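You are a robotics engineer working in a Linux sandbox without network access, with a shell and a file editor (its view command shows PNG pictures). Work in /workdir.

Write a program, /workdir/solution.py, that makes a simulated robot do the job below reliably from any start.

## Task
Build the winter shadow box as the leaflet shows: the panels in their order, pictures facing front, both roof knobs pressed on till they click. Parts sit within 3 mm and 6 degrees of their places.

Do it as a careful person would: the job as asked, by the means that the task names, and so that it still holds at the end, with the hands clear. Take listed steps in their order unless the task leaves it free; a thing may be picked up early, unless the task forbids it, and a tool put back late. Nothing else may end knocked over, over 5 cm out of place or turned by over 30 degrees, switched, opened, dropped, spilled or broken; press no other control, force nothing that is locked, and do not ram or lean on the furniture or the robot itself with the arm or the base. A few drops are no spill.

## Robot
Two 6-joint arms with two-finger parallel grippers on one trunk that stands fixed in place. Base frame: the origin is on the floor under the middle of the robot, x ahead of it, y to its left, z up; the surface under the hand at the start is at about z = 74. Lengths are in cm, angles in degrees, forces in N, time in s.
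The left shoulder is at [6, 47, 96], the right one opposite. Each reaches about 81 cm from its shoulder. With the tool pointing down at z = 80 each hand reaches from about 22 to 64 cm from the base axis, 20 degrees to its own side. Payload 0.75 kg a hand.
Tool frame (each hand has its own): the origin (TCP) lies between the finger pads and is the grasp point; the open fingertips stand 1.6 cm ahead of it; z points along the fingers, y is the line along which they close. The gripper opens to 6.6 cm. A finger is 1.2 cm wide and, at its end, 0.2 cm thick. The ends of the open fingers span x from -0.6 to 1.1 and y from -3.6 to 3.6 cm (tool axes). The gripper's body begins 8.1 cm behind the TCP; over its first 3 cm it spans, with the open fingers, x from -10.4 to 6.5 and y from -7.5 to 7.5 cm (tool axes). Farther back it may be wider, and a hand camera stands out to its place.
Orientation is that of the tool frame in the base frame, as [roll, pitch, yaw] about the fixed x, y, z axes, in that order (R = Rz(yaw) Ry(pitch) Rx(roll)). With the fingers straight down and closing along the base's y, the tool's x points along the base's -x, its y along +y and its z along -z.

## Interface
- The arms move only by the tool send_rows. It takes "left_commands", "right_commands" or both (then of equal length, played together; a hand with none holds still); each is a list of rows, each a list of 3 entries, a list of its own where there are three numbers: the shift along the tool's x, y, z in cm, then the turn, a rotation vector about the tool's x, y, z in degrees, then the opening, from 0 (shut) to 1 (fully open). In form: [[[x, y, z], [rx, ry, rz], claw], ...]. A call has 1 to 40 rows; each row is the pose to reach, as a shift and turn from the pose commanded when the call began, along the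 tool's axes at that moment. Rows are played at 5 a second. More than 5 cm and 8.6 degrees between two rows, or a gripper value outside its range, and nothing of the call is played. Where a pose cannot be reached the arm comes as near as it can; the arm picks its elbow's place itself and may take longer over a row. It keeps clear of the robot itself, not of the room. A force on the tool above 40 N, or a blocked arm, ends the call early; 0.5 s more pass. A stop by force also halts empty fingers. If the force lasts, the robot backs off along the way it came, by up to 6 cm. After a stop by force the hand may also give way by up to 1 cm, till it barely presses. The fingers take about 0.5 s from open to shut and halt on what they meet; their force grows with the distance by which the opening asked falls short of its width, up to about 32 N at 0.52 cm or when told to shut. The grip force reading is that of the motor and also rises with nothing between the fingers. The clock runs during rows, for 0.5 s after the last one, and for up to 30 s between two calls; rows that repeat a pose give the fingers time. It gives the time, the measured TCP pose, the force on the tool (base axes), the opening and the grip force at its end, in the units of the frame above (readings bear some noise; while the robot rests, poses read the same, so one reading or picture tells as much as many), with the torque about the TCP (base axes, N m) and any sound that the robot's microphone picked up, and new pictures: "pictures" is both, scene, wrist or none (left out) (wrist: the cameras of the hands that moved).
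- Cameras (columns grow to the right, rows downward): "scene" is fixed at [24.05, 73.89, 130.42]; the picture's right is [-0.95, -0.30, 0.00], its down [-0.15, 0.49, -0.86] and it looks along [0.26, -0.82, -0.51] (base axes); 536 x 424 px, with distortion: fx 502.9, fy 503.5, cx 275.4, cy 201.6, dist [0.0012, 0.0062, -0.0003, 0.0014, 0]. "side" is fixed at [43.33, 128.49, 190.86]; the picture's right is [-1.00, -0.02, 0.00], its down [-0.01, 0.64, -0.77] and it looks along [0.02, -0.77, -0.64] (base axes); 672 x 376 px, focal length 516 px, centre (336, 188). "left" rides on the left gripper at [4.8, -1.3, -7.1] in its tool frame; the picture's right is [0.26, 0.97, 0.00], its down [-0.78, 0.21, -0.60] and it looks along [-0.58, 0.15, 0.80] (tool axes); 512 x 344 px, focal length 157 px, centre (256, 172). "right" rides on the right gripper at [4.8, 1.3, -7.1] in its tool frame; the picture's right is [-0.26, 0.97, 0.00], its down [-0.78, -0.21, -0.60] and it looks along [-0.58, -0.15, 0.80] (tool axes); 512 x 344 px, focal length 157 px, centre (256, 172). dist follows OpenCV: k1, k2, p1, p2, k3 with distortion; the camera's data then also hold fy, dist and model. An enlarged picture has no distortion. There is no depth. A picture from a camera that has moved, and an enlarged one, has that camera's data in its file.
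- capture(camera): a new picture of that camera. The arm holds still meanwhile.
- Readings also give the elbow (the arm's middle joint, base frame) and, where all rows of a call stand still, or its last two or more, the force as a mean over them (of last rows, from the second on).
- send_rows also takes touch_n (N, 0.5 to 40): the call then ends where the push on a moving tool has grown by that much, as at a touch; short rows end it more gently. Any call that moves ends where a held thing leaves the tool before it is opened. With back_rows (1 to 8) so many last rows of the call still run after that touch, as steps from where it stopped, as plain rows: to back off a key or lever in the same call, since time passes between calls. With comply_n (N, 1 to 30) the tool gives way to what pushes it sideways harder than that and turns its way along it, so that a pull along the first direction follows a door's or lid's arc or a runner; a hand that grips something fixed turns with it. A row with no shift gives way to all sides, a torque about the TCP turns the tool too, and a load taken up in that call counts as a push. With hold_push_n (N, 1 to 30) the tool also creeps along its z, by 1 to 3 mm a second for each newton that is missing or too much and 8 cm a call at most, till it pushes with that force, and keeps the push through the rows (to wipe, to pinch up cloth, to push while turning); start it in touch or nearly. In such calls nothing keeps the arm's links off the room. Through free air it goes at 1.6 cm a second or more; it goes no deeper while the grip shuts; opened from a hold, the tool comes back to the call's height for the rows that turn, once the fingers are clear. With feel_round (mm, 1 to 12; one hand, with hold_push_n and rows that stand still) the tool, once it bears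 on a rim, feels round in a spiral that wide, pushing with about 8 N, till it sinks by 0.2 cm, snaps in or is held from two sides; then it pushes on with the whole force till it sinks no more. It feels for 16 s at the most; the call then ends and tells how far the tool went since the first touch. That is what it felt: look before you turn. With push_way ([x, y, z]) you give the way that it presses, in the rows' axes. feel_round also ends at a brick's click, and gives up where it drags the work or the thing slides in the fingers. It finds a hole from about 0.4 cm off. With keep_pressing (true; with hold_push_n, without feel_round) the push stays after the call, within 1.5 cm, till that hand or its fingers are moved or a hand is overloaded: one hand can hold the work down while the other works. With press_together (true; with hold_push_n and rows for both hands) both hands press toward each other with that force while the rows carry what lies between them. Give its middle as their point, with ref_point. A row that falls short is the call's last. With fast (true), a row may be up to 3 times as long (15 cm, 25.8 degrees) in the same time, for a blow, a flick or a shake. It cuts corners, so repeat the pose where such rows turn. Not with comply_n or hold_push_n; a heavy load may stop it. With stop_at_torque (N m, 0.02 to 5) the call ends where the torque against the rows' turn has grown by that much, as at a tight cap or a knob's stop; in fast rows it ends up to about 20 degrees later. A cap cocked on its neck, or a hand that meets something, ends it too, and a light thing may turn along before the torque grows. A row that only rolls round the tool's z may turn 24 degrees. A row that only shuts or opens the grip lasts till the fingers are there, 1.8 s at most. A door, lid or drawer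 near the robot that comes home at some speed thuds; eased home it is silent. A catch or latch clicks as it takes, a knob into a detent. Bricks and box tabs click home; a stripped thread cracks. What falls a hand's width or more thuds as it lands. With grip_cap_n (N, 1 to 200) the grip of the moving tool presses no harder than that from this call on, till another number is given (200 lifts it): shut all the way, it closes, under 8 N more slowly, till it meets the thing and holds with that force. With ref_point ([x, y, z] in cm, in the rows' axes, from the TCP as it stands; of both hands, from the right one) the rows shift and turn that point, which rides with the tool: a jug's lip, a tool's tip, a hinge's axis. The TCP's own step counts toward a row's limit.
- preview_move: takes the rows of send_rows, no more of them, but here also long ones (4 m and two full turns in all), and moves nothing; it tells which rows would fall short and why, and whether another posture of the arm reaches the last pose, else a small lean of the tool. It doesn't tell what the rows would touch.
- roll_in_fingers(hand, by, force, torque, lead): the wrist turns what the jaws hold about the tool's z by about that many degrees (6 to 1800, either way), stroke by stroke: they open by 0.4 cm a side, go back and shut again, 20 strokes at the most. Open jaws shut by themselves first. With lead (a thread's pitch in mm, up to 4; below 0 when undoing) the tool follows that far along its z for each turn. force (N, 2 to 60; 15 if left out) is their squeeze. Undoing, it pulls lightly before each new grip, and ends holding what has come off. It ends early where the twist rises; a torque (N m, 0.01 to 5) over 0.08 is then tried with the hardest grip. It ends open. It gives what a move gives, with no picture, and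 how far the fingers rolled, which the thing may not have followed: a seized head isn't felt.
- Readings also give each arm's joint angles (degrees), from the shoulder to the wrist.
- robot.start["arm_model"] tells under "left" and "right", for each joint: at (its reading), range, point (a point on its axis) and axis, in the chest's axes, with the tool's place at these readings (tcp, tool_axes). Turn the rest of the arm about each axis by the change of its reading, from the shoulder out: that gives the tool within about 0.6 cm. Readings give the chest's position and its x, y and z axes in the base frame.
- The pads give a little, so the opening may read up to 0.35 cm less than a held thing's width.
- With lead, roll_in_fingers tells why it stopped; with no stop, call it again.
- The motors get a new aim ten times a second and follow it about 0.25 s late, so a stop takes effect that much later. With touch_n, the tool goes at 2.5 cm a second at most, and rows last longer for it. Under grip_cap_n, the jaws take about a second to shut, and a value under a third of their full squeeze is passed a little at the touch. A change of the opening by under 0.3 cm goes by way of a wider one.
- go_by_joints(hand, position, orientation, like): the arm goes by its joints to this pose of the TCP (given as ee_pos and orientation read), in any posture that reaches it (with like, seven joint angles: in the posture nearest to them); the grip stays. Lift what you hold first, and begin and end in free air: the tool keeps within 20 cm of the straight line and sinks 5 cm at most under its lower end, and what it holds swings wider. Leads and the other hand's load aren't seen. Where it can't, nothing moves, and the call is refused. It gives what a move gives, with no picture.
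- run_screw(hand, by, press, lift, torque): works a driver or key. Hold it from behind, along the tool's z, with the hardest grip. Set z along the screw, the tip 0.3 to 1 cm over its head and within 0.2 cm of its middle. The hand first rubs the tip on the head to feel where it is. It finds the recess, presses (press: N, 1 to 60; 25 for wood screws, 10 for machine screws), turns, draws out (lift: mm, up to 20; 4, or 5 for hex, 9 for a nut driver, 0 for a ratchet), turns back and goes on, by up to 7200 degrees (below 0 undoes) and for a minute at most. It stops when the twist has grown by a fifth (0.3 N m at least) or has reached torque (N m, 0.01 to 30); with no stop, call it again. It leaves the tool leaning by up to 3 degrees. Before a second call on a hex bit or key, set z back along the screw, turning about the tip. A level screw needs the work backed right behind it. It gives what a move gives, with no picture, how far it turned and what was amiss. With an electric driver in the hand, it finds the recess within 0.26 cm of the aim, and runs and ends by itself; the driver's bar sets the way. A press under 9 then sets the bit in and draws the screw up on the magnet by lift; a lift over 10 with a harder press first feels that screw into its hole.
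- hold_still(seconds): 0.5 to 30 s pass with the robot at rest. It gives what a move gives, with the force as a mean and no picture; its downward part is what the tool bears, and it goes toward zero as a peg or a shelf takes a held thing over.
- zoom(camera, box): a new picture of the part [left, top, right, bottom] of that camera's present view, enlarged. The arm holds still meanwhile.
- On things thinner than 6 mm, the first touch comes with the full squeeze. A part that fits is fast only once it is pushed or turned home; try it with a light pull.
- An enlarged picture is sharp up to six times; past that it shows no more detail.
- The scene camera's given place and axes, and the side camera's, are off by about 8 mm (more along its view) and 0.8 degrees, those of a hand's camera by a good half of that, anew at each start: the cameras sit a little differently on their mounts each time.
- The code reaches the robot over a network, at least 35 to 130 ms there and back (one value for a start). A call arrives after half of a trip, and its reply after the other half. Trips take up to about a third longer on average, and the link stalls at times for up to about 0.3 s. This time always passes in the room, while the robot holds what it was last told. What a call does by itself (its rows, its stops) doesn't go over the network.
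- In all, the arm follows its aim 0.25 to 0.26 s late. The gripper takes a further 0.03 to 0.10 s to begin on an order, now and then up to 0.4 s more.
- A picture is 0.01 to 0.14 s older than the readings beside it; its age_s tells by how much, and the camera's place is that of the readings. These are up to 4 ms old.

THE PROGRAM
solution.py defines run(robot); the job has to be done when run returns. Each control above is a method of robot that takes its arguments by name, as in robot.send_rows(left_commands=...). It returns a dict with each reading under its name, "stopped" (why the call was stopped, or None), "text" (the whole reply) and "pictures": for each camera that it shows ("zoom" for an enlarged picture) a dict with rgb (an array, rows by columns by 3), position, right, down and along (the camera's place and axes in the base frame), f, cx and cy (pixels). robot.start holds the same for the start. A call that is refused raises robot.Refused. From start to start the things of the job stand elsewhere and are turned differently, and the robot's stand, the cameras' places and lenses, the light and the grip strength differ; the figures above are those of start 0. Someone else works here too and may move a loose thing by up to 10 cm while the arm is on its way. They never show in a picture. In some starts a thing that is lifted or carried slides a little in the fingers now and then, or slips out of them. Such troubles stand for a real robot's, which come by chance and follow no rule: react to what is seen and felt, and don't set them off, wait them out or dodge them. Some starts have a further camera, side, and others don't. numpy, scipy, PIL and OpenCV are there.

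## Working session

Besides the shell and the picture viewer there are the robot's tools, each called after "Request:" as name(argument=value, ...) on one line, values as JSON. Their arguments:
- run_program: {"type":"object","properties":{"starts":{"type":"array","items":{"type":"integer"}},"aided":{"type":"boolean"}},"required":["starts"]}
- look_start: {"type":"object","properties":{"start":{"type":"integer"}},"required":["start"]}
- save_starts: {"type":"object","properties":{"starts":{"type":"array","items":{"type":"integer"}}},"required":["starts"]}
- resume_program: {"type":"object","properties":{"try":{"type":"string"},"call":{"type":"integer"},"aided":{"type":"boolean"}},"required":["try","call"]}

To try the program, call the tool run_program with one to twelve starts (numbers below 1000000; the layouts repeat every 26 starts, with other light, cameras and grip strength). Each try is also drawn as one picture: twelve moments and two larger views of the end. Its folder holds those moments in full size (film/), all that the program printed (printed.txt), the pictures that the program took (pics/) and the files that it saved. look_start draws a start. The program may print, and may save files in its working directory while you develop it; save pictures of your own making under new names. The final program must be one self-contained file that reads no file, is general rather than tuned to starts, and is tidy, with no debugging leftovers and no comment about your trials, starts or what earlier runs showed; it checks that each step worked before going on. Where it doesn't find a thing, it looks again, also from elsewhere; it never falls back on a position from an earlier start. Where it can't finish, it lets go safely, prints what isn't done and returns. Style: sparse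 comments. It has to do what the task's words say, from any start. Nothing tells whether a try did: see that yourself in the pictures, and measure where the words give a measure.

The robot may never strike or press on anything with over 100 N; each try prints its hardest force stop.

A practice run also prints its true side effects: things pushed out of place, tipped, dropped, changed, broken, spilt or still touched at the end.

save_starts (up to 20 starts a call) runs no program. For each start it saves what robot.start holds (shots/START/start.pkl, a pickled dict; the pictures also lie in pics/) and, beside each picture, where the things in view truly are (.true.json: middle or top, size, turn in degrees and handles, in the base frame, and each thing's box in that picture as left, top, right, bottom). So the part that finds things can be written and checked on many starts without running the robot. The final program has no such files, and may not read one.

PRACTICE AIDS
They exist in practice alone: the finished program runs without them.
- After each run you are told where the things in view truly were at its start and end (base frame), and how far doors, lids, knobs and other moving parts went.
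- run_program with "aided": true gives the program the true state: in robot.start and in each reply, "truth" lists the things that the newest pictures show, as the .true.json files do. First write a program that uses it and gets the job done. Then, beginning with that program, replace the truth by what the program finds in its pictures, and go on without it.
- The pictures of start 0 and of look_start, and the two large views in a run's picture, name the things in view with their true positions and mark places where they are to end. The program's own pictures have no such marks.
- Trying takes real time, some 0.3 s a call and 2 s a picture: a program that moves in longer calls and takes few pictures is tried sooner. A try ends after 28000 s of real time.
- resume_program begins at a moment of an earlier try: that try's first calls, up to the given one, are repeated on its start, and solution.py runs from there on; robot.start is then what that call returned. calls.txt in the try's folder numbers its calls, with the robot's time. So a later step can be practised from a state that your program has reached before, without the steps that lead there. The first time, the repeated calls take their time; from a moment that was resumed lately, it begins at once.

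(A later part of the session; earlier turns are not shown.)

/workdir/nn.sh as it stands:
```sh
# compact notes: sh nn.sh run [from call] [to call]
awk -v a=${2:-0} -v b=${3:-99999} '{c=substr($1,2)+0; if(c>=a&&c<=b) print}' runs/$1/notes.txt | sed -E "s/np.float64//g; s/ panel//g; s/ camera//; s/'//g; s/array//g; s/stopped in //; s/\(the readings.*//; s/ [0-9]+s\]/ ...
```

Request:
run_program(starts=[55,57,60,63,67,68,73,75,64,66,76,78], aided=true)

```text
start 55: the program ran to its end; ended at 947 s after 497 calls; force stops 1, the hardest at 40 N; side effects: none; picture: runs/015_start55/film.png
truly, at the start (base frame, cm): grooved frame middle [56.8, -1.3, 81.3], turned -91.0 degrees; arch panel middle [59.7, 15.9, 79.6], turned -91.0 degrees; snowman panel middle [65.8, -18.6, 79.6], turned -91.0 degrees; fir panel middle [45.5, 16.1, 79.6], turned -91.0 degrees; cottage panel middle [52.0, -18.4, 79.6], turned -91.0 degrees; tower panel middle [66.5, 15.8, 79.6], turned -91.0 degrees; mountain panel middle [59.0, -18.5, 79.6], turned -91.0 degrees; sky panel middle [52.3, 16.0, 79.6], turned -91.0 degrees; roof board middle [61.9, -40.1, 75.7], turned -120.0 degrees; battery tea light middle [41.2, 35.5, 76.4], turned -139.0 degrees; battery tea light middle [53.1, 34.5, 76.4], turned -172.0 degrees; roof knob middle [44.5, -20.1, 75.6], turned 89.0 degrees; roof knob middle [43.4, -29.8, 75.6], turned 133.0 degrees; folded blue t-shirt middle [59.7, 75.0, 77.1], turned -89.0 degrees; folded blue t-shirt middle [60.7, 75.4, 75.0], turned -91.0 degrees; slotted kit board middle [55.2, -1.2, 75.1], turned -91.0 degrees
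truly, at the end (base frame, cm): grooved frame middle [30.2, 0.5, 80.7], turned -89.0 degrees; arch panel middle [22.3, 0.3, 80.8], turned -89.0 degrees; snowman panel middle [24.1, 0.3, 80.8], turned -89.0 degrees; fir panel middle [25.9, 0.5, 80.8], turned -89.0 degrees; cottage panel middle [27.7, 0.5, 80.8], turned -89.0 degrees; tower panel middle [29.5, 0.5, 80.8], turned -89.0 degrees; mountain panel middle [31.3, 0.6, 80.8], turned -89.0 degrees; sky panel middle [33.1, 0.5, 80.8], turned -89.0 degrees; roof board middle [27.7, 0.4, 87.0], turned -89.0 degrees; battery tea light middle [36.8, -3.4, 77.6], turned 37.0 degrees; battery tea light middle [36.6, 4.6, 77.6], turned 172.0 degrees; roof knob middle [27.8, -6.7, 87.4], turned -30.0 degrees; roof knob middle [27.5, 7.5, 87.4], turned 15.0 degrees
The shadow box is built.
cpu 118 wall 1391

start 57: the program ran to its end; ended at 980 s after 502 calls; force stops 0; side effects: none; picture: runs/015_start57/film.png
truly, at the start (base frame, cm): grooved frame middle [49.8, -15.0, 81.3], turned 89.0 degrees; arch panel middle [59.8, 1.8, 79.6], turned -91.0 degrees; snowman panel middle [65.9, -32.7, 79.6], turned -91.0 degrees; fir panel middle [45.5, 2.0, 79.6], turned -91.0 degrees; cottage panel middle [52.1, -32.5, 79.6], turned -91.0 degrees; tower panel middle [66.5, 1.7, 79.6], turned -91.0 degrees; mountain panel middle [59.1, -32.6, 79.6], turned -91.0 degrees; sky panel middle [52.4, 1.9, 79.6], turned -91.0 degrees; roof board middle [55.9, -56.1, 75.6], turned 139.0 degrees; battery tea light middle [40.8, 17.8, 76.4], turned -60.0 degrees; battery tea light middle [68.6, -8.4, 76.4], turned 16.0 degrees; roof knob middle [45.8, -35.7, 75.6], turned -2.0 degrees; roof knob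 middle [43.7, -43.0, 75.6], turned 57.0 degrees; slotted kit board middle [55.3, -15.4, 75.1], turned -91.0 degrees
truly, at the end (base frame, cm): grooved frame middle [29.4, 0.1, 80.7], turned -90.0 degrees; arch panel middle [21.4, 0.2, 80.8], turned -90.0 degrees; snowman panel middle [23.3, 0.0, 80.8], turned -90.0 degrees; fir panel middle [25.1, 0.1, 80.8], turned -90.0 degrees; cottage panel middle [26.9, 0.1, 80.8], turned -90.0 degrees; tower panel middle [28.6, 0.2, 80.8], turned -91.0 degrees; mountain panel middle [30.4, 0.0, 80.8], turned -90.0 degrees; sky panel middle [32.2, 0.1, 80.8], turned -90.0 degrees; roof board middle [26.8, 0.0, 87.0], turned 90.0 degrees; battery tea light middle [35.9, 4.0, 77.6], turned -76.0 degrees; battery tea light middle [35.9, -3.9, 77.6], turned 96.0 degrees; roof knob middle [26.8, -7.0, 87.4], turned -106.0 degrees; roof knob middle [26.9, 7.2, 87.4], turned -104.0 degrees; slotted kit board middle [55.1, -15.3, 75.1], turned -90.0 degrees
The shadow box is built.
cpu 119 wall 1458

start 60: the program ran to its end; ended at 1070 s after 575 calls; force stops 0; side effects: none; picture: runs/015_start60/film.png
truly, at the start (base frame, cm): grooved frame middle [38.4, -6.4, 81.1], turned 47.0 degrees; arch panel middle [59.7, 15.2, 79.6], turned -90.0 degrees; snowman panel middle [66.3, -19.2, 79.6], turned -90.0 degrees; fir panel middle [45.5, 15.2, 79.6], turned -90.0 degrees; cottage panel middle [52.5, -19.2, 79.6], turned -90.0 degrees; tower panel middle [66.5, 15.2, 79.6], turned -90.0 degrees; mountain panel middle [59.5, -19.2, 79.6], turned -90.0 degrees; sky panel middle [52.3, 15.2, 79.6], turned -90.0 degrees; roof board middle [66.4, -42.2, 75.7], turned -64.0 degrees; battery tea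 light middle [44.5, 26.7, 76.4], turned -169.0 degrees; battery tea light middle [66.2, 30.5, 76.4], turned -175.0 degrees; roof knob middle [45.0, -21.0, 75.6], turned 90.0 degrees; roof knob middle [45.0, -29.0, 75.6], turned 90.0 degrees; slotted kit board middle [55.5, -2.0, 75.1], turned -90.0 degrees
truly, at the end (base frame, cm): grooved frame middle [30.1, 0.1, 80.7], turned -89.0 degrees; arch panel middle [22.1, 0.1, 80.8], turned -89.0 degrees; snowman panel middle [23.9, 0.0, 80.8], turned -89.0 degrees; fir panel middle [25.7, 0.0, 80.8], turned -89.0 degrees; cottage panel middle [27.5, 0.1, 80.8], turned -89.0 degrees; tower panel middle [29.3, 0.1, 80.8], turned -89.0 degrees; mountain panel middle [31.2, 0.1, 80.8], turned -89.0 degrees; sky panel middle [32.9, 0.2, 80.8], turned -89.0 degrees; roof board middle [27.5, 0.0, 87.0], turned 91.0 degrees; battery tea light middle [36.5, 4.2, 77.6], turned 129.0 degrees; battery tea light middle [36.7, -3.8, 77.6], turned -178.0 degrees; roof knob middle [27.4, 7.2, 87.4], turned -14.0 degrees; roof knob middle [27.6, -7.0, 87.4], turned -29.0 degrees
The shadow box is built.
cpu 141 wall 1570

start 63: the program ran to its end; ended at 636 s after 269 calls; force stops 0; side effects: none; picture: runs/015_start63/film.png
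truly, at the start (base frame, cm): grooved frame middle [61.9, -7.2, 81.3], turned -84.0 degrees; arch panel middle [59.7, 10.2, 79.6], turned -90.0 degrees; snowman panel middle [66.3, -24.2, 79.6], turned -90.0 degrees; fir panel middle [45.5, 10.2, 79.6], turned -90.0 degrees; cottage panel middle [52.5, -24.2, 79.6], turned -90.0 degrees; tower panel middle [66.5, 10.2, 79.6], turned -90.0 degrees; mountain panel middle [59.5, -24.2, 79.6], turned -90.0 degrees; sky panel middle [52.3, 10.2, 79.6], turned -90.0 degrees; roof board middle [68.7, -45.4, 75.7], turned 85.0 degrees; battery tea light middle [41.2, -4.5, 76.4], turned -89.0 degrees; battery tea light middle [30.0, 4.7, 75.8], turned -38.0 degrees; roof knob middle [44.9, -27.1, 75.6], turned 86.0 degrees; roof knob middle [45.0, -34.0, 75.6], turned 90.0 degrees; slotted kit board middle [55.5, -7.0, 75.1], turned -90.0 degrees
truly, at the end (base frame, cm): grooved frame middle [61.9, -7.2, 81.3], turned -84.0 degrees; arch panel middle [59.7, 10.2, 79.6], turned -90.0 degrees; snowman panel middle [66.3, -24.2, 79.6], turned -90.0 degrees; fir panel middle [45.5, 10.2, 79.6], turned -90.0 degrees; cottage panel middle [52.5, -24.2, 79.6], turned -90.0 degrees; tower panel middle [66.5, 10.2, 79.6], turned -90.0 degrees; mountain panel middle [59.5, -24.2, 79.6], turned -90.0 degrees; sky panel middle [52.3, 10.2, 79.6], turned -90.0 degrees; roof board middle [68.7, -45.4, 75.7], turned 85.0 degrees; battery tea light middle [31.2, -27.5, 75.8], turned 121.0 degrees; battery tea light middle [23.5, 2.2, 75.8], turned -38.0 degrees; roof knob middle [44.9, -27.1, 75.6], turned 86.0 degrees; roof knob middle [45.0, -34.0, 75.6], turned 90.0 degrees
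Stopped: the tea light is not to be found. Not done: room for the frame, the frame's place, tea light 1, tea light 2, sky panel, mountain panel, tower panel, cottage panel, fir panel, snowman panel, arch panel, roof, knob 1, knob 2.
cpu 137 wall 826

start 67: the program ran to its end; ended at 1596 s after 873 calls; force stops 0; side effects: none; picture: runs/015_start67/film.png
truly, at the start (base frame, cm): grooved frame middle [44.0, -11.1, 81.1], turned -81.0 degrees; arch panel middle [64.7, 10.2, 79.6], turned -90.0 degrees; snowman panel middle [71.3, -24.2, 79.6], turned -90.0 degrees; fir panel middle [50.5, 10.2, 79.6], turned -90.0 degrees; cottage panel middle [57.5, -24.2, 79.6], turned -90.0 degrees; tower panel middle [71.5, 10.2, 79.6], turned -90.0 degrees; mountain panel middle [64.5, -24.2, 79.6], turned -90.0 degrees; sky panel middle [57.3, 10.2, 79.6], turned -90.0 degrees; roof board middle [58.3, -44.8, 75.7], turned 16.0 degrees; battery tea light middle [51.9, 20.6, 76.4], turned 19.0 degrees; battery tea light middle [63.2, 37.2, 75.8], turned -76.0 degrees; roof knob middle [50.4, -27.8, 75.6], turned -107.0 degrees; roof knob middle [49.9, -32.4, 75.6], turned 135.0 degrees; slotted kit board middle [60.5, -7.0, 75.1], turned -90.0 degrees
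truly, at the end (base frame, cm): grooved frame middle [30.4, -1.8, 80.7], turned -87.0 degrees; arch panel middle [22.3, -2.1, 80.8], turned -87.0 degrees; snowman panel middle [24.2, -2.1, 80.8], turned -87.0 degrees; fir panel middle [26.0, -2.0, 80.8], turned -87.0 degrees; cottage panel middle [27.8, -1.9, 80.8], turned -87.0 degrees; tower panel middle [29.6, -1.8, 80.8], turned -87.0 degrees; mountain panel middle [31.4, -1.8, 80.8], turned -88.0 degrees; sky panel middle [33.2, -1.7, 80.8], turned -87.0 degrees; roof board middle [27.7, -2.0, 87.0], turned 92.0 degrees; battery tea light middle [36.6, 2.5, 77.6], turned -51.0 degrees; battery tea light middle [37.0, -5.4, 77.6], turned -133.0 degrees; roof knob middle [27.4, 5.2, 87.4], turned 5.0 degrees; roof knob middle [28.1, -9.0, 87.4], turned 18.0 degrees
The shadow box is built.
cpu 211 wall 2306

start 68: the program ran to its end; ended at 988 s after 546 calls; force stops 0; side effects: none; picture: runs/015_start68/film.png
truly, at the start (base frame, cm): grooved frame middle [45.3, -11.4, 81.1], turned 99.0 degrees; arch panel middle [64.7, 10.2, 79.6], turned -90.0 degrees; snowman panel middle [71.3, -24.2, 79.6], turned -90.0 degrees; fir panel middle [50.5, 10.2, 79.6], turned -90.0 degrees; cottage panel middle [57.5, -24.2, 79.6], turned -90.0 degrees; tower panel middle [71.5, 10.2, 79.6], turned -90.0 degrees; mountain panel middle [64.5, -24.2, 79.6], turned -90.0 degrees; sky panel middle [57.3, 10.2, 79.6], turned -90.0 degrees; roof board middle [64.8, -44.8, 75.7], turned -80.0 degrees; battery tea light middle [55.2, 34.0, 75.8], turned 120.0 degrees; battery tea light middle [47.9, 32.6, 76.2], turned -122.0 degrees; roof knob middle [50.0, -26.0, 75.6], turned 90.0 degrees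; roof knob middle [50.0, -34.0, 75.6], turned 90.0 degrees; slotted kit board middle [60.5, -7.0, 75.1], turned -90.0 degrees
truly, at the end (base frame, cm): grooved frame middle [31.2, 0.0, 80.7], turned -88.0 degrees; arch panel middle [23.2, -0.3, 80.8], turned -88.0 degrees; snowman panel middle [25.0, -0.2, 80.8], turned -88.0 degrees; fir panel middle [26.8, -0.2, 80.8], turned -88.0 degrees; cottage panel middle [28.6, -0.1, 80.8], turned -88.0 degrees; tower panel middle [30.4, 0.0, 80.8], turned -88.0 degrees; mountain panel middle [32.2, 0.1, 80.8], turned -88.0 degrees; sky panel middle [34.0, 0.1, 80.8], turned -88.0 degrees; roof board middle [28.7, -0.1, 87.0], turned 92.0 degrees; battery tea light middle [37.8, -3.9, 77.6], turned -44.0 degrees; battery tea light middle [37.5, 4.1, 77.6], turned 29.0 degrees; roof knob middle [28.4, 7.0, 87.4], turned -29.0 degrees; roof knob middle [28.8, -7.1, 87.4], turned -29.0 degrees
The shadow box is built.
cpu 121 wall 1449

start 73: the program ran to its end; ended at 1097 s after 609 calls; force stops 0; side effects: none; picture: runs/015_start73/film.png
truly, at the start (base frame, cm): grooved frame middle [57.1, -2.0, 81.3], turned -90.0 degrees; arch panel middle [59.7, 15.2, 79.6], turned -90.0 degrees; snowman panel middle [66.3, -19.2, 79.6], turned -90.0 degrees; fir panel middle [45.5, 15.2, 79.6], turned -90.0 degrees; cottage panel middle [52.5, -19.2, 79.6], turned -90.0 degrees; tower panel middle [66.5, 15.2, 79.6], turned -90.0 degrees; mountain panel middle [59.5, -19.2, 79.6], turned -90.0 degrees; sky panel middle [52.3, 15.2, 79.6], turned -90.0 degrees; roof board middle [58.6, -38.2, 75.7], turned -103.0 degrees; battery tea light middle [35.5, -2.9, 75.8], turned 141.0 degrees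; battery tea light middle [34.7, 5.3, 75.8], turned 14.0 degrees; roof knob middle [45.0, -21.0, 75.6], turned 90.0 degrees; roof knob middle [45.0, -29.0, 75.6], turned 90.0 degrees; folded blue t-shirt middle [59.7, 75.0, 77.1], turned -89.0 degrees; folded blue t-shirt middle [60.7, 75.4, 75.0], turned -91.0 degrees
truly, at the end (base frame, cm): grooved frame middle [29.5, -0.7, 80.7], turned -88.0 degrees; arch panel middle [21.6, -0.9, 80.8], turned -88.0 degrees; snowman panel middle [23.4, -0.9, 80.8], turned -88.0 degrees; fir panel middle [25.2, -0.7, 80.8], turned -88.0 degrees; cottage panel middle [27.0, -0.8, 80.8], turned -88.0 degrees; tower panel middle [28.8, -0.7, 80.8], turned -89.0 degrees; mountain panel middle [30.6, -0.6, 80.8], turned -89.0 degrees; sky panel middle [32.3, -0.7, 80.8], turned -88.0 degrees; roof board middle [26.9, -0.8, 87.0], turned -88.0 degrees; battery tea light middle [35.9, 3.4, 77.6], turned -115.0 degrees; battery tea light middle [36.1, -4.5, 77.6], turned -92.0 degrees; roof knob middle [27.1, -7.8, 87.4], turned -29.0 degrees; roof knob middle [26.8, 6.4, 87.4], turned -14.0 degrees
The shadow box is built.
cpu 140 wall 1623

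start 75: the program ran to its end; ended at 1133 s after 617 calls; force stops 1, the hardest at 40 N; side effects: none; picture: runs/015_start75/film.png
truly, at the start (base frame, cm): grooved frame middle [39.2, -6.7, 81.1], turned 94.0 degrees; arch panel middle [64.0, 12.8, 79.6], turned -89.0 degrees; snowman panel middle [71.3, -21.5, 79.6], turned -89.0 degrees; fir panel middle [49.8, 12.5, 79.6], turned -89.0 degrees; cottage panel middle [57.5, -21.8, 79.6], turned -89.0 degrees; tower panel middle [70.8, 12.9, 79.6], turned -89.0 degrees; mountain panel middle [64.5, -21.6, 79.6], turned -89.0 degrees; sky panel middle [56.6, 12.6, 79.6], turned -89.0 degrees; roof board middle [57.2, -43.5, 75.7], turned 159.0 degrees; battery tea light middle [52.0, 30.5, 76.4], turned 4.0 degrees; battery tea light middle [71.9, 29.5, 76.4], turned -24.0 degrees; roof knob middle [51.0, -22.5, 75.6], turned 178.0 degrees; roof knob middle [50.2, -31.7, 75.6], turned 91.0 degrees; slotted kit board middle [60.2, -4.5, 75.1], turned -89.0 degrees
truly, at the end (base frame, cm): grooved frame middle [31.2, 0.0, 80.7], turned -88.0 degrees; arch panel middle [23.2, -0.2, 80.8], turned -88.0 degrees; snowman panel middle [25.0, -0.1, 80.8], turned -88.0 degrees; fir panel middle [26.8, -0.2, 80.8], turned -88.0 degrees; cottage panel middle [28.6, 0.0, 80.8], turned -88.0 degrees; tower panel middle [30.4, 0.0, 80.8], turned -88.0 degrees; mountain panel middle [32.2, 0.0, 80.8], turned -88.0 degrees; sky panel middle [34.0, 0.1, 80.8], turned -88.0 degrees; roof board middle [28.6, -0.1, 87.0], turned -88.0 degrees; battery tea light middle [37.5, 4.2, 77.6], turned -9.0 degrees; battery tea light middle [37.8, -3.7, 77.6], turned -98.0 degrees; roof knob middle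 [28.4, 7.0, 87.4], turned -6.0 degrees; roof knob middle [28.8, -7.1, 87.4], turned -27.0 degrees
The shadow box is built.
cpu 166 wall 1714

start 64: the program ran to its end; ended at 942 s after 515 calls; force stops 0; side effects: none; picture: runs/015_start64/film.png
truly, at the start (base frame, cm): grooved frame middle [57.1, -7.1, 81.3], turned -91.0 degrees; arch panel middle [60.0, 10.1, 79.6], turned -91.0 degrees; snowman panel middle [66.1, -24.4, 79.6], turned -91.0 degrees; fir panel middle [45.8, 10.3, 79.6], turned -91.0 degrees; cottage panel middle [52.3, -24.2, 79.6], turned -91.0 degrees; tower panel middle [66.8, 10.0, 79.6], turned -91.0 degrees; mountain panel middle [59.3, -24.3, 79.6], turned -91.0 degrees; sky panel middle [52.6, 10.2, 79.6], turned -91.0 degrees; roof board middle [63.0, -46.8, 75.7], turned 53.0 degrees; battery tea light middle [48.4, 30.8, 76.4], turned -174.0 degrees; battery tea light middle [67.7, 25.2, 76.4], turned 166.0 degrees; roof knob middle [45.0, -27.2, 75.6], turned -169.0 degrees; roof knob middle [44.6, -33.9, 75.6], turned 89.0 degrees; slotted kit board middle [55.5, -7.0, 75.1], turned -91.0 degrees; folded blue t-shirt middle [59.7, 70.0, 77.1], turned -89.0 degrees; folded blue t-shirt middle [60.7, 70.4, 75.0], turned -91.0 degrees
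truly, at the end (base frame, cm): grooved frame middle [29.9, -0.7, 80.7], turned -87.0 degrees; arch panel middle [22.0, -1.1, 80.8], turned -87.0 degrees; snowman panel middle [23.8, -1.0, 80.8], turned -87.0 degrees; fir panel middle [25.6, -0.8, 80.8], turned -87.0 degrees; cottage panel middle [27.4, -0.9, 80.8], turned -87.0 degrees; tower panel middle [29.2, -0.7, 80.8], turned -87.0 degrees; mountain panel middle [31.0, -0.6, 80.8], turned -87.0 degrees; sky panel middle [32.8, -0.6, 80.8], turned -87.0 degrees; roof board middle [27.3, -0.9, 87.0], turned 92.0 degrees; battery tea light middle [36.2, 3.6, 77.6], turned 159.0 degrees; battery tea light middle [36.6, -4.4, 77.6], turned 80.0 degrees; roof knob middle [27.0, 6.3, 87.4], turned 44.0 degrees; roof knob middle [27.7, -7.9, 87.4], turned -29.0 degrees
The shadow box is built.
cpu 117 wall 1395

start 66: the program ran to its end; ended at 1154 s after 612 calls; force stops 0; side effects: none; picture: runs/015_start66/film.png
truly, at the start (base frame, cm): grooved frame middle [57.1, -12.0, 81.3], turned -90.0 degrees; arch panel middle [59.7, 5.2, 79.6], turned -90.0 degrees; snowman panel middle [66.3, -29.2, 79.6], turned -90.0 degrees; fir panel middle [45.5, 5.2, 79.6], turned -90.0 degrees; cottage panel middle [52.5, -29.2, 79.6], turned -90.0 degrees; tower panel middle [66.5, 5.2, 79.6], turned -90.0 degrees; mountain panel middle [59.5, -29.2, 79.6], turned -90.0 degrees; sky panel middle [52.3, 5.2, 79.6], turned -90.0 degrees; roof board middle [63.1, -48.0, 75.7], turned -79.0 degrees; battery tea light middle [42.3, 19.1, 76.4], turned -165.0 degrees; battery tea light middle [53.4, 33.3, 75.8], turned 52.0 degrees; roof knob middle [45.0, -31.0, 75.6], turned 90.0 degrees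; roof knob middle [45.0, -39.0, 75.6], turned 90.0 degrees; slotted kit board middle [55.5, -12.0, 75.1], turned -90.0 degrees
truly, at the end (base frame, cm): grooved frame middle [30.0, -0.9, 80.7], turned -88.0 degrees; arch panel middle [22.0, -1.1, 80.8], turned -88.0 degrees; snowman panel middle [23.8, -1.2, 80.8], turned -88.0 degrees; fir panel middle [25.6, -1.1, 80.8], turned -88.0 degrees; cottage panel middle [27.4, -1.0, 80.8], turned -88.0 degrees; tower panel middle [29.2, -0.9, 80.8], turned -88.0 degrees; mountain panel middle [31.0, -0.9, 80.8], turned -88.0 degrees; sky panel middle [32.9, -0.9, 80.8], turned -88.0 degrees; roof board middle [27.5, -1.1, 87.0], turned 92.0 degrees; battery tea light middle [36.4, 3.2, 77.6], turned 2.0 degrees; battery tea light middle [36.6, -4.8, 77.6], turned -78.0 degrees; roof knob middle [27.7, -8.1, 87.4], turned -28.0 degrees; roof knob middle [27.2, 6.1, 87.4], turned -14.0 degrees
The shadow box is built.
cpu 131 wall 1658

start 76: the program ran to its end; ended at 903 s after 481 calls; force stops 0; side effects: none; picture: runs/015_start76/film.png
truly, at the start (base frame, cm): grooved frame middle [37.7, -7.5, 81.1], turned -14.0 degrees; arch panel middle [59.8, 11.2, 79.6], turned -90.0 degrees; snowman panel middle [66.4, -23.2, 79.6], turned -90.0 degrees; fir panel middle [45.5, 11.2, 79.6], turned -90.0 degrees; cottage panel middle [52.6, -23.2, 79.6], turned -90.0 degrees; tower panel middle [66.5, 11.2, 79.6], turned -90.0 degrees; mountain panel middle [59.6, -23.2, 79.6], turned -90.0 degrees; sky panel middle [52.3, 11.2, 79.6], turned -90.0 degrees; roof board middle [62.6, -47.6, 75.6], turned -171.0 degrees; battery tea light middle [39.2, 15.6, 76.2], turned 109.0 degrees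; battery tea light middle [58.3, 32.0, 76.4], turned 149.0 degrees; roof knob middle [45.1, -25.0, 75.6], turned 90.0 degrees; roof knob middle [45.1, -33.0, 75.6], turned 90.0 degrees; slotted kit board middle [55.6, -6.0, 75.1], turned -90.0 degrees
truly, at the end (base frame, cm): grooved frame middle [30.1, 0.0, 80.7], turned -89.0 degrees; arch panel middle [22.1, -0.2, 80.8], turned -89.0 degrees; snowman panel middle [23.9, -0.1, 80.8], turned -89.0 degrees; fir panel middle [25.6, -0.2, 80.8], turned -89.0 degrees; cottage panel middle [27.5, 0.0, 80.8], turned -89.0 degrees; tower panel middle [29.3, 0.0, 80.8], turned -89.0 degrees; mountain panel middle [31.1, 0.0, 80.8], turned -89.0 degrees; sky panel middle [32.8, 0.0, 80.8], turned -89.0 degrees; roof board middle [27.5, -0.1, 87.0], turned -89.0 degrees; battery tea light middle [36.4, 4.1, 77.6], turned 64.0 degrees; battery tea light middle [36.6, -3.9, 77.6], turned 47.0 degrees; roof knob middle [27.6, -7.1, 87.4], turned -29.0 degrees; roof knob middle [27.3, 7.1, 87.4], turned 6.0 degrees
The shadow box is built.
cpu 140 wall 1365

start 78: the program ran to its end; ended at 1035 s after 577 calls; force stops 0; side effects: none; picture: runs/015_start78/film.png
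truly, at the start (base frame, cm): grooved frame middle [57.1, -2.0, 81.3], turned -90.0 degrees; arch panel middle [59.7, 15.2, 79.6], turned -90.0 degrees; snowman panel middle [66.3, -19.2, 79.6], turned -90.0 degrees; fir panel middle [45.5, 15.2, 79.6], turned -90.0 degrees; cottage panel middle [52.5, -19.2, 79.6], turned -90.0 degrees; tower panel middle [66.5, 15.2, 79.6], turned -90.0 degrees; mountain panel middle [59.5, -19.2, 79.6], turned -90.0 degrees; sky panel middle [52.3, 15.2, 79.6], turned -90.0 degrees; roof board middle [51.7, -40.0, 75.7], turned 83.0 degrees; battery tea light middle [53.2, 33.1, 76.4], turned -91.0 degrees; battery tea light middle [29.7, 26.4, 75.8], turned -100.0 degrees; roof knob middle [45.0, -21.0, 75.6], turned 90.0 degrees; roof knob middle [45.0, -29.0, 75.6], turned 90.0 degrees; slotted kit board middle [55.5, -2.0, 75.1], turned -90.0 degrees
truly, at the end (base frame, cm): grooved frame middle [29.4, 0.6, 80.7], turned -88.0 degrees; arch panel middle [21.5, 0.3, 80.8], turned -88.0 degrees; snowman panel middle [23.2, 0.4, 80.8], turned -88.0 degrees; fir panel middle [25.0, 0.4, 80.8], turned -88.0 degrees; cottage panel middle [26.8, 0.5, 80.8], turned -88.0 degrees; tower panel middle [28.6, 0.5, 80.8], turned -88.0 degrees; mountain panel middle [30.4, 0.7, 80.8], turned -88.0 degrees; sky panel middle [32.3, 0.6, 80.8], turned -88.0 degrees; roof board middle [26.8, 0.5, 87.0], turned 92.0 degrees; battery tea light middle [35.8, 4.8, 77.6], turned 74.0 degrees; battery tea light middle [36.1, -3.2, 77.6], turned 111.0 degrees; roof knob middle [27.1, -6.6, 87.4], turned -27.0 degrees; roof knob middle [26.6, 7.6, 87.4], turned -27.0 degrees
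The shadow box is built.
cpu 142 wall 1564
```

View /workdir/runs/015_start67/film.png

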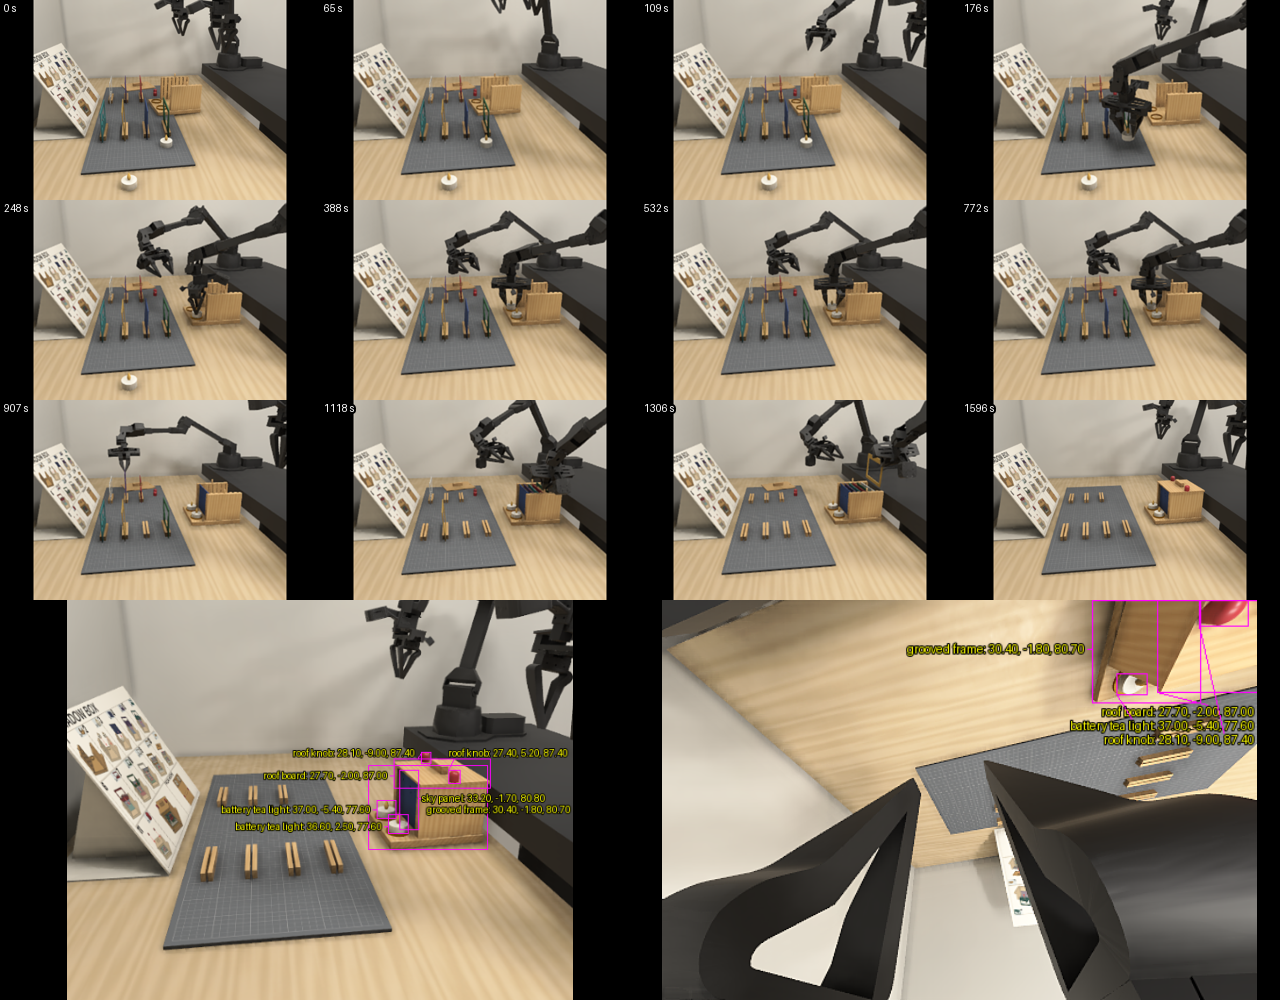

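```bash
cd /workdir; cat > st.sh <<'E'
# per-run summary: sh st.sh 015
for d in runs/$1_*; do r=$(basename $d); echo "$r $(W=400 sh nn.sh $r | awk '/ sunk /{s++} / enter /{e++} / feet /{f++} / placed /{printf "%s:%s ", substr($3,1,2), (s?s:e/2); s=0;e=0;f=0} /TROUBLE|STOP|heard (thud|pop)|REFUSED/{printf "[%s] ", substr($0,2,48)}')"; done
E
sh st.sh 015; cat runs/015_start67/printed.txt | head -5; ls runs/015_start67 | grep -v "^o[0-9]\|^ck"
```

```text
015_start55 [43 STOP row 5 right hand : the force on the tool] te:3 te:1 sk:1 mo:1 to:1 co:1 fi:1 sn:1 ar:1 ro:1 kn:1 kn:1 
015_start57 te:2 te:2 sk:1 mo:1 to:1 co:1 fi:1 [322 TROUBLE the fingers do not get round the sno] sn:1 ar:1 ro:1 kn:1 kn:1 
015_start60 te:5 [174 TROUBLE the tea light is not where it was] te:3 sk:1 mo:1 to:1 co:1 fi:1 sn:1 ar:1 ro:1 kn:1 kn:1 
015_start63 [59 TROUBLE the tea light is not where it was] [111 TROUBLE the tea light is not to be found] [163 TROUBLE the tea light is not to be found] [215 TROUBLE the tea light is not to be found] [267 TROUBLE the tea light is not to be found] 
015_start64 te:2 te:4 sk:1 mo:1 to:1 co:1 fi:1 sn:1 ar:1 ro:1 [441 TROUBLE the knob is not where it was] kn:1 kn:1 
015_start66 te:2 [251 TROUBLE the tea light does not go down into ] te:10 sk:1 mo:1 to:1 co:1 fi:1 sn:1 ar:1 ro:1 kn:1 kn:1 
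015_start67 te:5 [268 TROUBLE the tea light does not go down into ] [387 TROUBLE the tea light does not go down into ] te:21 sk:1 mo:1 to:1 co:1 fi:1 [676 TROUBLE the snowman does not enter its groov] sn:4.5 ar:1 ro:1 [799 TROUBLE the knob is not where it was] kn:1 kn:1 
015_start68 te:3 te:4 [198 TROUBLE the fingers do not get round the sky] sk:1 mo:1 to:1 co:1 fi:1 sn:1 ar:1 ro:1 kn:1 kn:1 
015_start73 te:8 te:3 sk:1 mo:1 to:1 co:1 fi:1 sn:1 ar:1 ro:2 kn:1 kn:1 
015_start75 te:3 te:1 sk:1 mo:1 to:1 co:1 fi:1 [408 TROUBLE the snowman does not enter its groov] sn:5 ar:1 ro:2 [558 STOP row 3 right hand : the force on the too] kn:1 kn:1 
015_start76 te:1 te:1 sk:1 mo:1 to:1 co:1 fi:1 sn:1 ar:1 [366 TROUBLE the roof is not where it was] ro:1 kn:1 kn:1 
015_start78 te:3 te:3 sk:1 mo:1 to:1 co:1 fi:1 sn:1 ar:1 ro:3 kn:1 kn:1 
The shadow box is built.
cpu 211 wall 2306
calls.txt
film
film.png
log.pkl
notes.txt
pics
printed.txt
solution.py
```

```bash
cd /workdir && W=125 sh nn.sh 015_start67 150 230 | grep -v " look" | head -48; W=125 sh nn.sh 015_start66 150 215 | grep -v " look" | head -30
```

```text
 153 reach tea light -.01 -.07 .08 
 154 gap 3.52 -14.53 1.92 3.89 28.1
 155 rise 2.6 -.36 -.05 1.1 4.8 -.4 -7.8 3.52
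 156 rise 2.6 -.36 .04 1.79 6. -1.2 -5.8 3.52
 157 rise 2.6 -.71 .02 2.1 17.5 -2.4 -7.1 3.52
 158 rise 2.6 -.41 .15 3.1 5.6 .7 -5.9 3.52
 159 watch 35 35 34
 162 sink .35 .32 3.98 | 38. -5.2 81.6 -61 T 38.1 -4.7 81.5 -136.0 1 | 31.2 -.7 80.7 -91 T 31.4 -.4 80.7 -90.0 0 
 164 align 0 .35 .32 3.15 -> -.38 .08 -.18 
 166 sink -.29 .08 .59 | 37.8 -4.5 78.2 -60 T 37.9 -4.1 78.2 -136.0 0 | 31.2 -.7 80.7 -91 T 31.4 -.4 80.7 -90.0 0 
 177 align 4 -.29 .08 -.24 -> -.03 .02 .07 
 178 sunk .12 .05 .49 2.3 -1.3 6.4 
 179 press 0 .04 -.15 .31 2.3 -1.62 6.01 
 182 sink .34 0. .56 | 37.7 -5.1 78.2 -61 T 37.9 -4.7 78.1 -136.0 1 | 31.2 -.7 80.7 -91 T 31.4 -.4 80.7 -90.0 0 
 189 align 2 .34 0. -.27 -> -.02 -.03 -.12 
 190 sunk .02 -.02 .6 -7.1 12.9 3.6 
 191 press 0 -.07 -.03 .43 -8.9 12.3 .6 
 194 sink .06 -.1 .56 | 37.6 -4.9 78.2 -61 T 37.8 -4.4 78.1 -136.0 1 | 31.2 -.7 80.7 -91 T 31.4 -.4 80.7 -90.0 0 
 199 align 1 .06 -.1 -.27 -> -.05 -.03 -.15 
 200 sunk .06 0. .69 -5. 6.4 2.3 
 201 press 0 -.03 -.05 .48 11.8 -15.8 -.6 
 204 sink .06 -.02 .68 | 37.7 -4.9 78.3 -60 T 37.8 -4.5 78.2 -136.0 1 | 31.2 -.7 80.8 -91 T 31.4 -.4 80.7 -90.0 0 
 208 align 1 .06 -.02 -.15 -> -.01 0. -.08 
 209 sunk .07 .08 .7 1.6 .1 2.1 
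 210 press 0 -.06 .01 .51 -5.4 7.5 -.9 
 213 sink -.08 -.19 .69 | 37.5 -4.7 78.3 -61 T 37.7 -4.3 78.2 -136.0 1 | 31.2 -.7 80.8 -91 T 31.4 -.4 80.7 -90.0 0 
 219 align 2 -.08 -.19 -.14 -> -.03 -.04 .2 
 220 sunk .08 .06 .51 -8.3 11.3 5. 
 221 press 0 .06 -.1 .33 -7. 11.2 5.8 
 224 sink .2 .1 .59 | 37.8 -5. 78.2 -61 T 38.0 -4.6 78.1 -136.0 1 | 31.2 -.7 80.8 -91 T 31.4 -.4 80.7 -90.0 0 
 229 align 1 .2 .1 -.24 -> -.03 -0. -.1 
 230 sunk .07 .05 .64 -5.7 7.9 2.5 
 157 align 4 -.09 -.06 -.29 -> -.03 .06 .13 
 158 sunk .21 .13 .84 5. -5.7 3.9 
 159 press 0 -.05 .01 .45 10.3 -13. -.9 
 160 press 0 -.02 -.12 .49 .4 -.4 2.7 
 163 sink -.03 .01 .61 | 36.8 -4.7 78.2 -136 T 36.5 -5.3 78.1 -81.0 2 | 30.3 -.6 80.7 -91 T 30.2 -1.2 80.7 -91.0 0 
 174 align 4 -.03 .01 -.22 -> -.06 -.06 -.07 
 175 sunk .14 -.01 .5 2.6 -1.7 5.2 
 176 press 0 -.05 -.12 .19 1.3 -2.5 4.3 
 179 sink -.01 -.04 .31 | 36.7 -4.7 77.9 -137 T 36.5 -5.3 77.8 -81.0 1 | 30.3 -.6 80.7 -91 T 30.2 -1.2 80.7 -91.0 0 
 186 align 2 -.01 -.04 -.52 -> -.06 .07 -.11 
 187 sunk .34 -.02 .74 3.8 -4.9 5. 
 188 press 0 -.19 -.22 .54 -2.1 4.2 0. 
 191 sink .51 -.37 .71 | 36.4 -4.8 78.3 -136 T 36.2 -5.4 78.2 -80.0 2 | 30.2 -.3 80.7 -90 T 30.1 -.9 80.7 -90.0 0 
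 197 align 2 .51 -.37 -.12 -> -0. -.03 .02 
 198 sunk .18 .03 .86 -4.7 7.4 4.7 
 199 press 0 -.01 -.01 .71 0. 1.7 -.9 
 202 sink -.18 .01 .89 | 36.8 -4.1 78.5 -134 T 36.5 -4.7 78.4 -79.0 2 | 30.2 -.3 80.7 -89 T 30.1 -.9 80.7 -90.0 0 
 208 align 2 -.18 .01 .06 -> .05 -0. .13 
 209 sunk .18 .07 .63 2.9 -3. 4.6 
 210 press 0 -.07 -.06 .38 -9.1 12.1 .9 
 213 sink -.13 -.01 .56 | 36.8 -4.1 78.2 -134 T 36.5 -4.7 78.1 -79.0 2 | 30.2 -.3 80.7 -89 T 30.1 -.9 80.7 -90.0 0 
```

```bash
cd /workdir && wc -l src/*.py && cat build.sh
```

```text
   72 src/a_base.py
  219 src/b_shapes.py
  349 src/c_see.py
  225 src/d_arm.py
  180 src/e_bench.py
  171 src/e_find.py
  633 src/f_job.py
   66 src/rec.py
   40 src/x_exp2.py
   27 src/x_explore.py
   11 src/x_survey.py
   18 src/x_truth.py
 2011 total
cd /workdir; cat src/a_base.py src/b_shapes.py src/c_see.py src/d_arm.py src/e_bench.py src/e_find.py "$@" src/rec.py > solution.py; python3 -m py_compile solution.py
```

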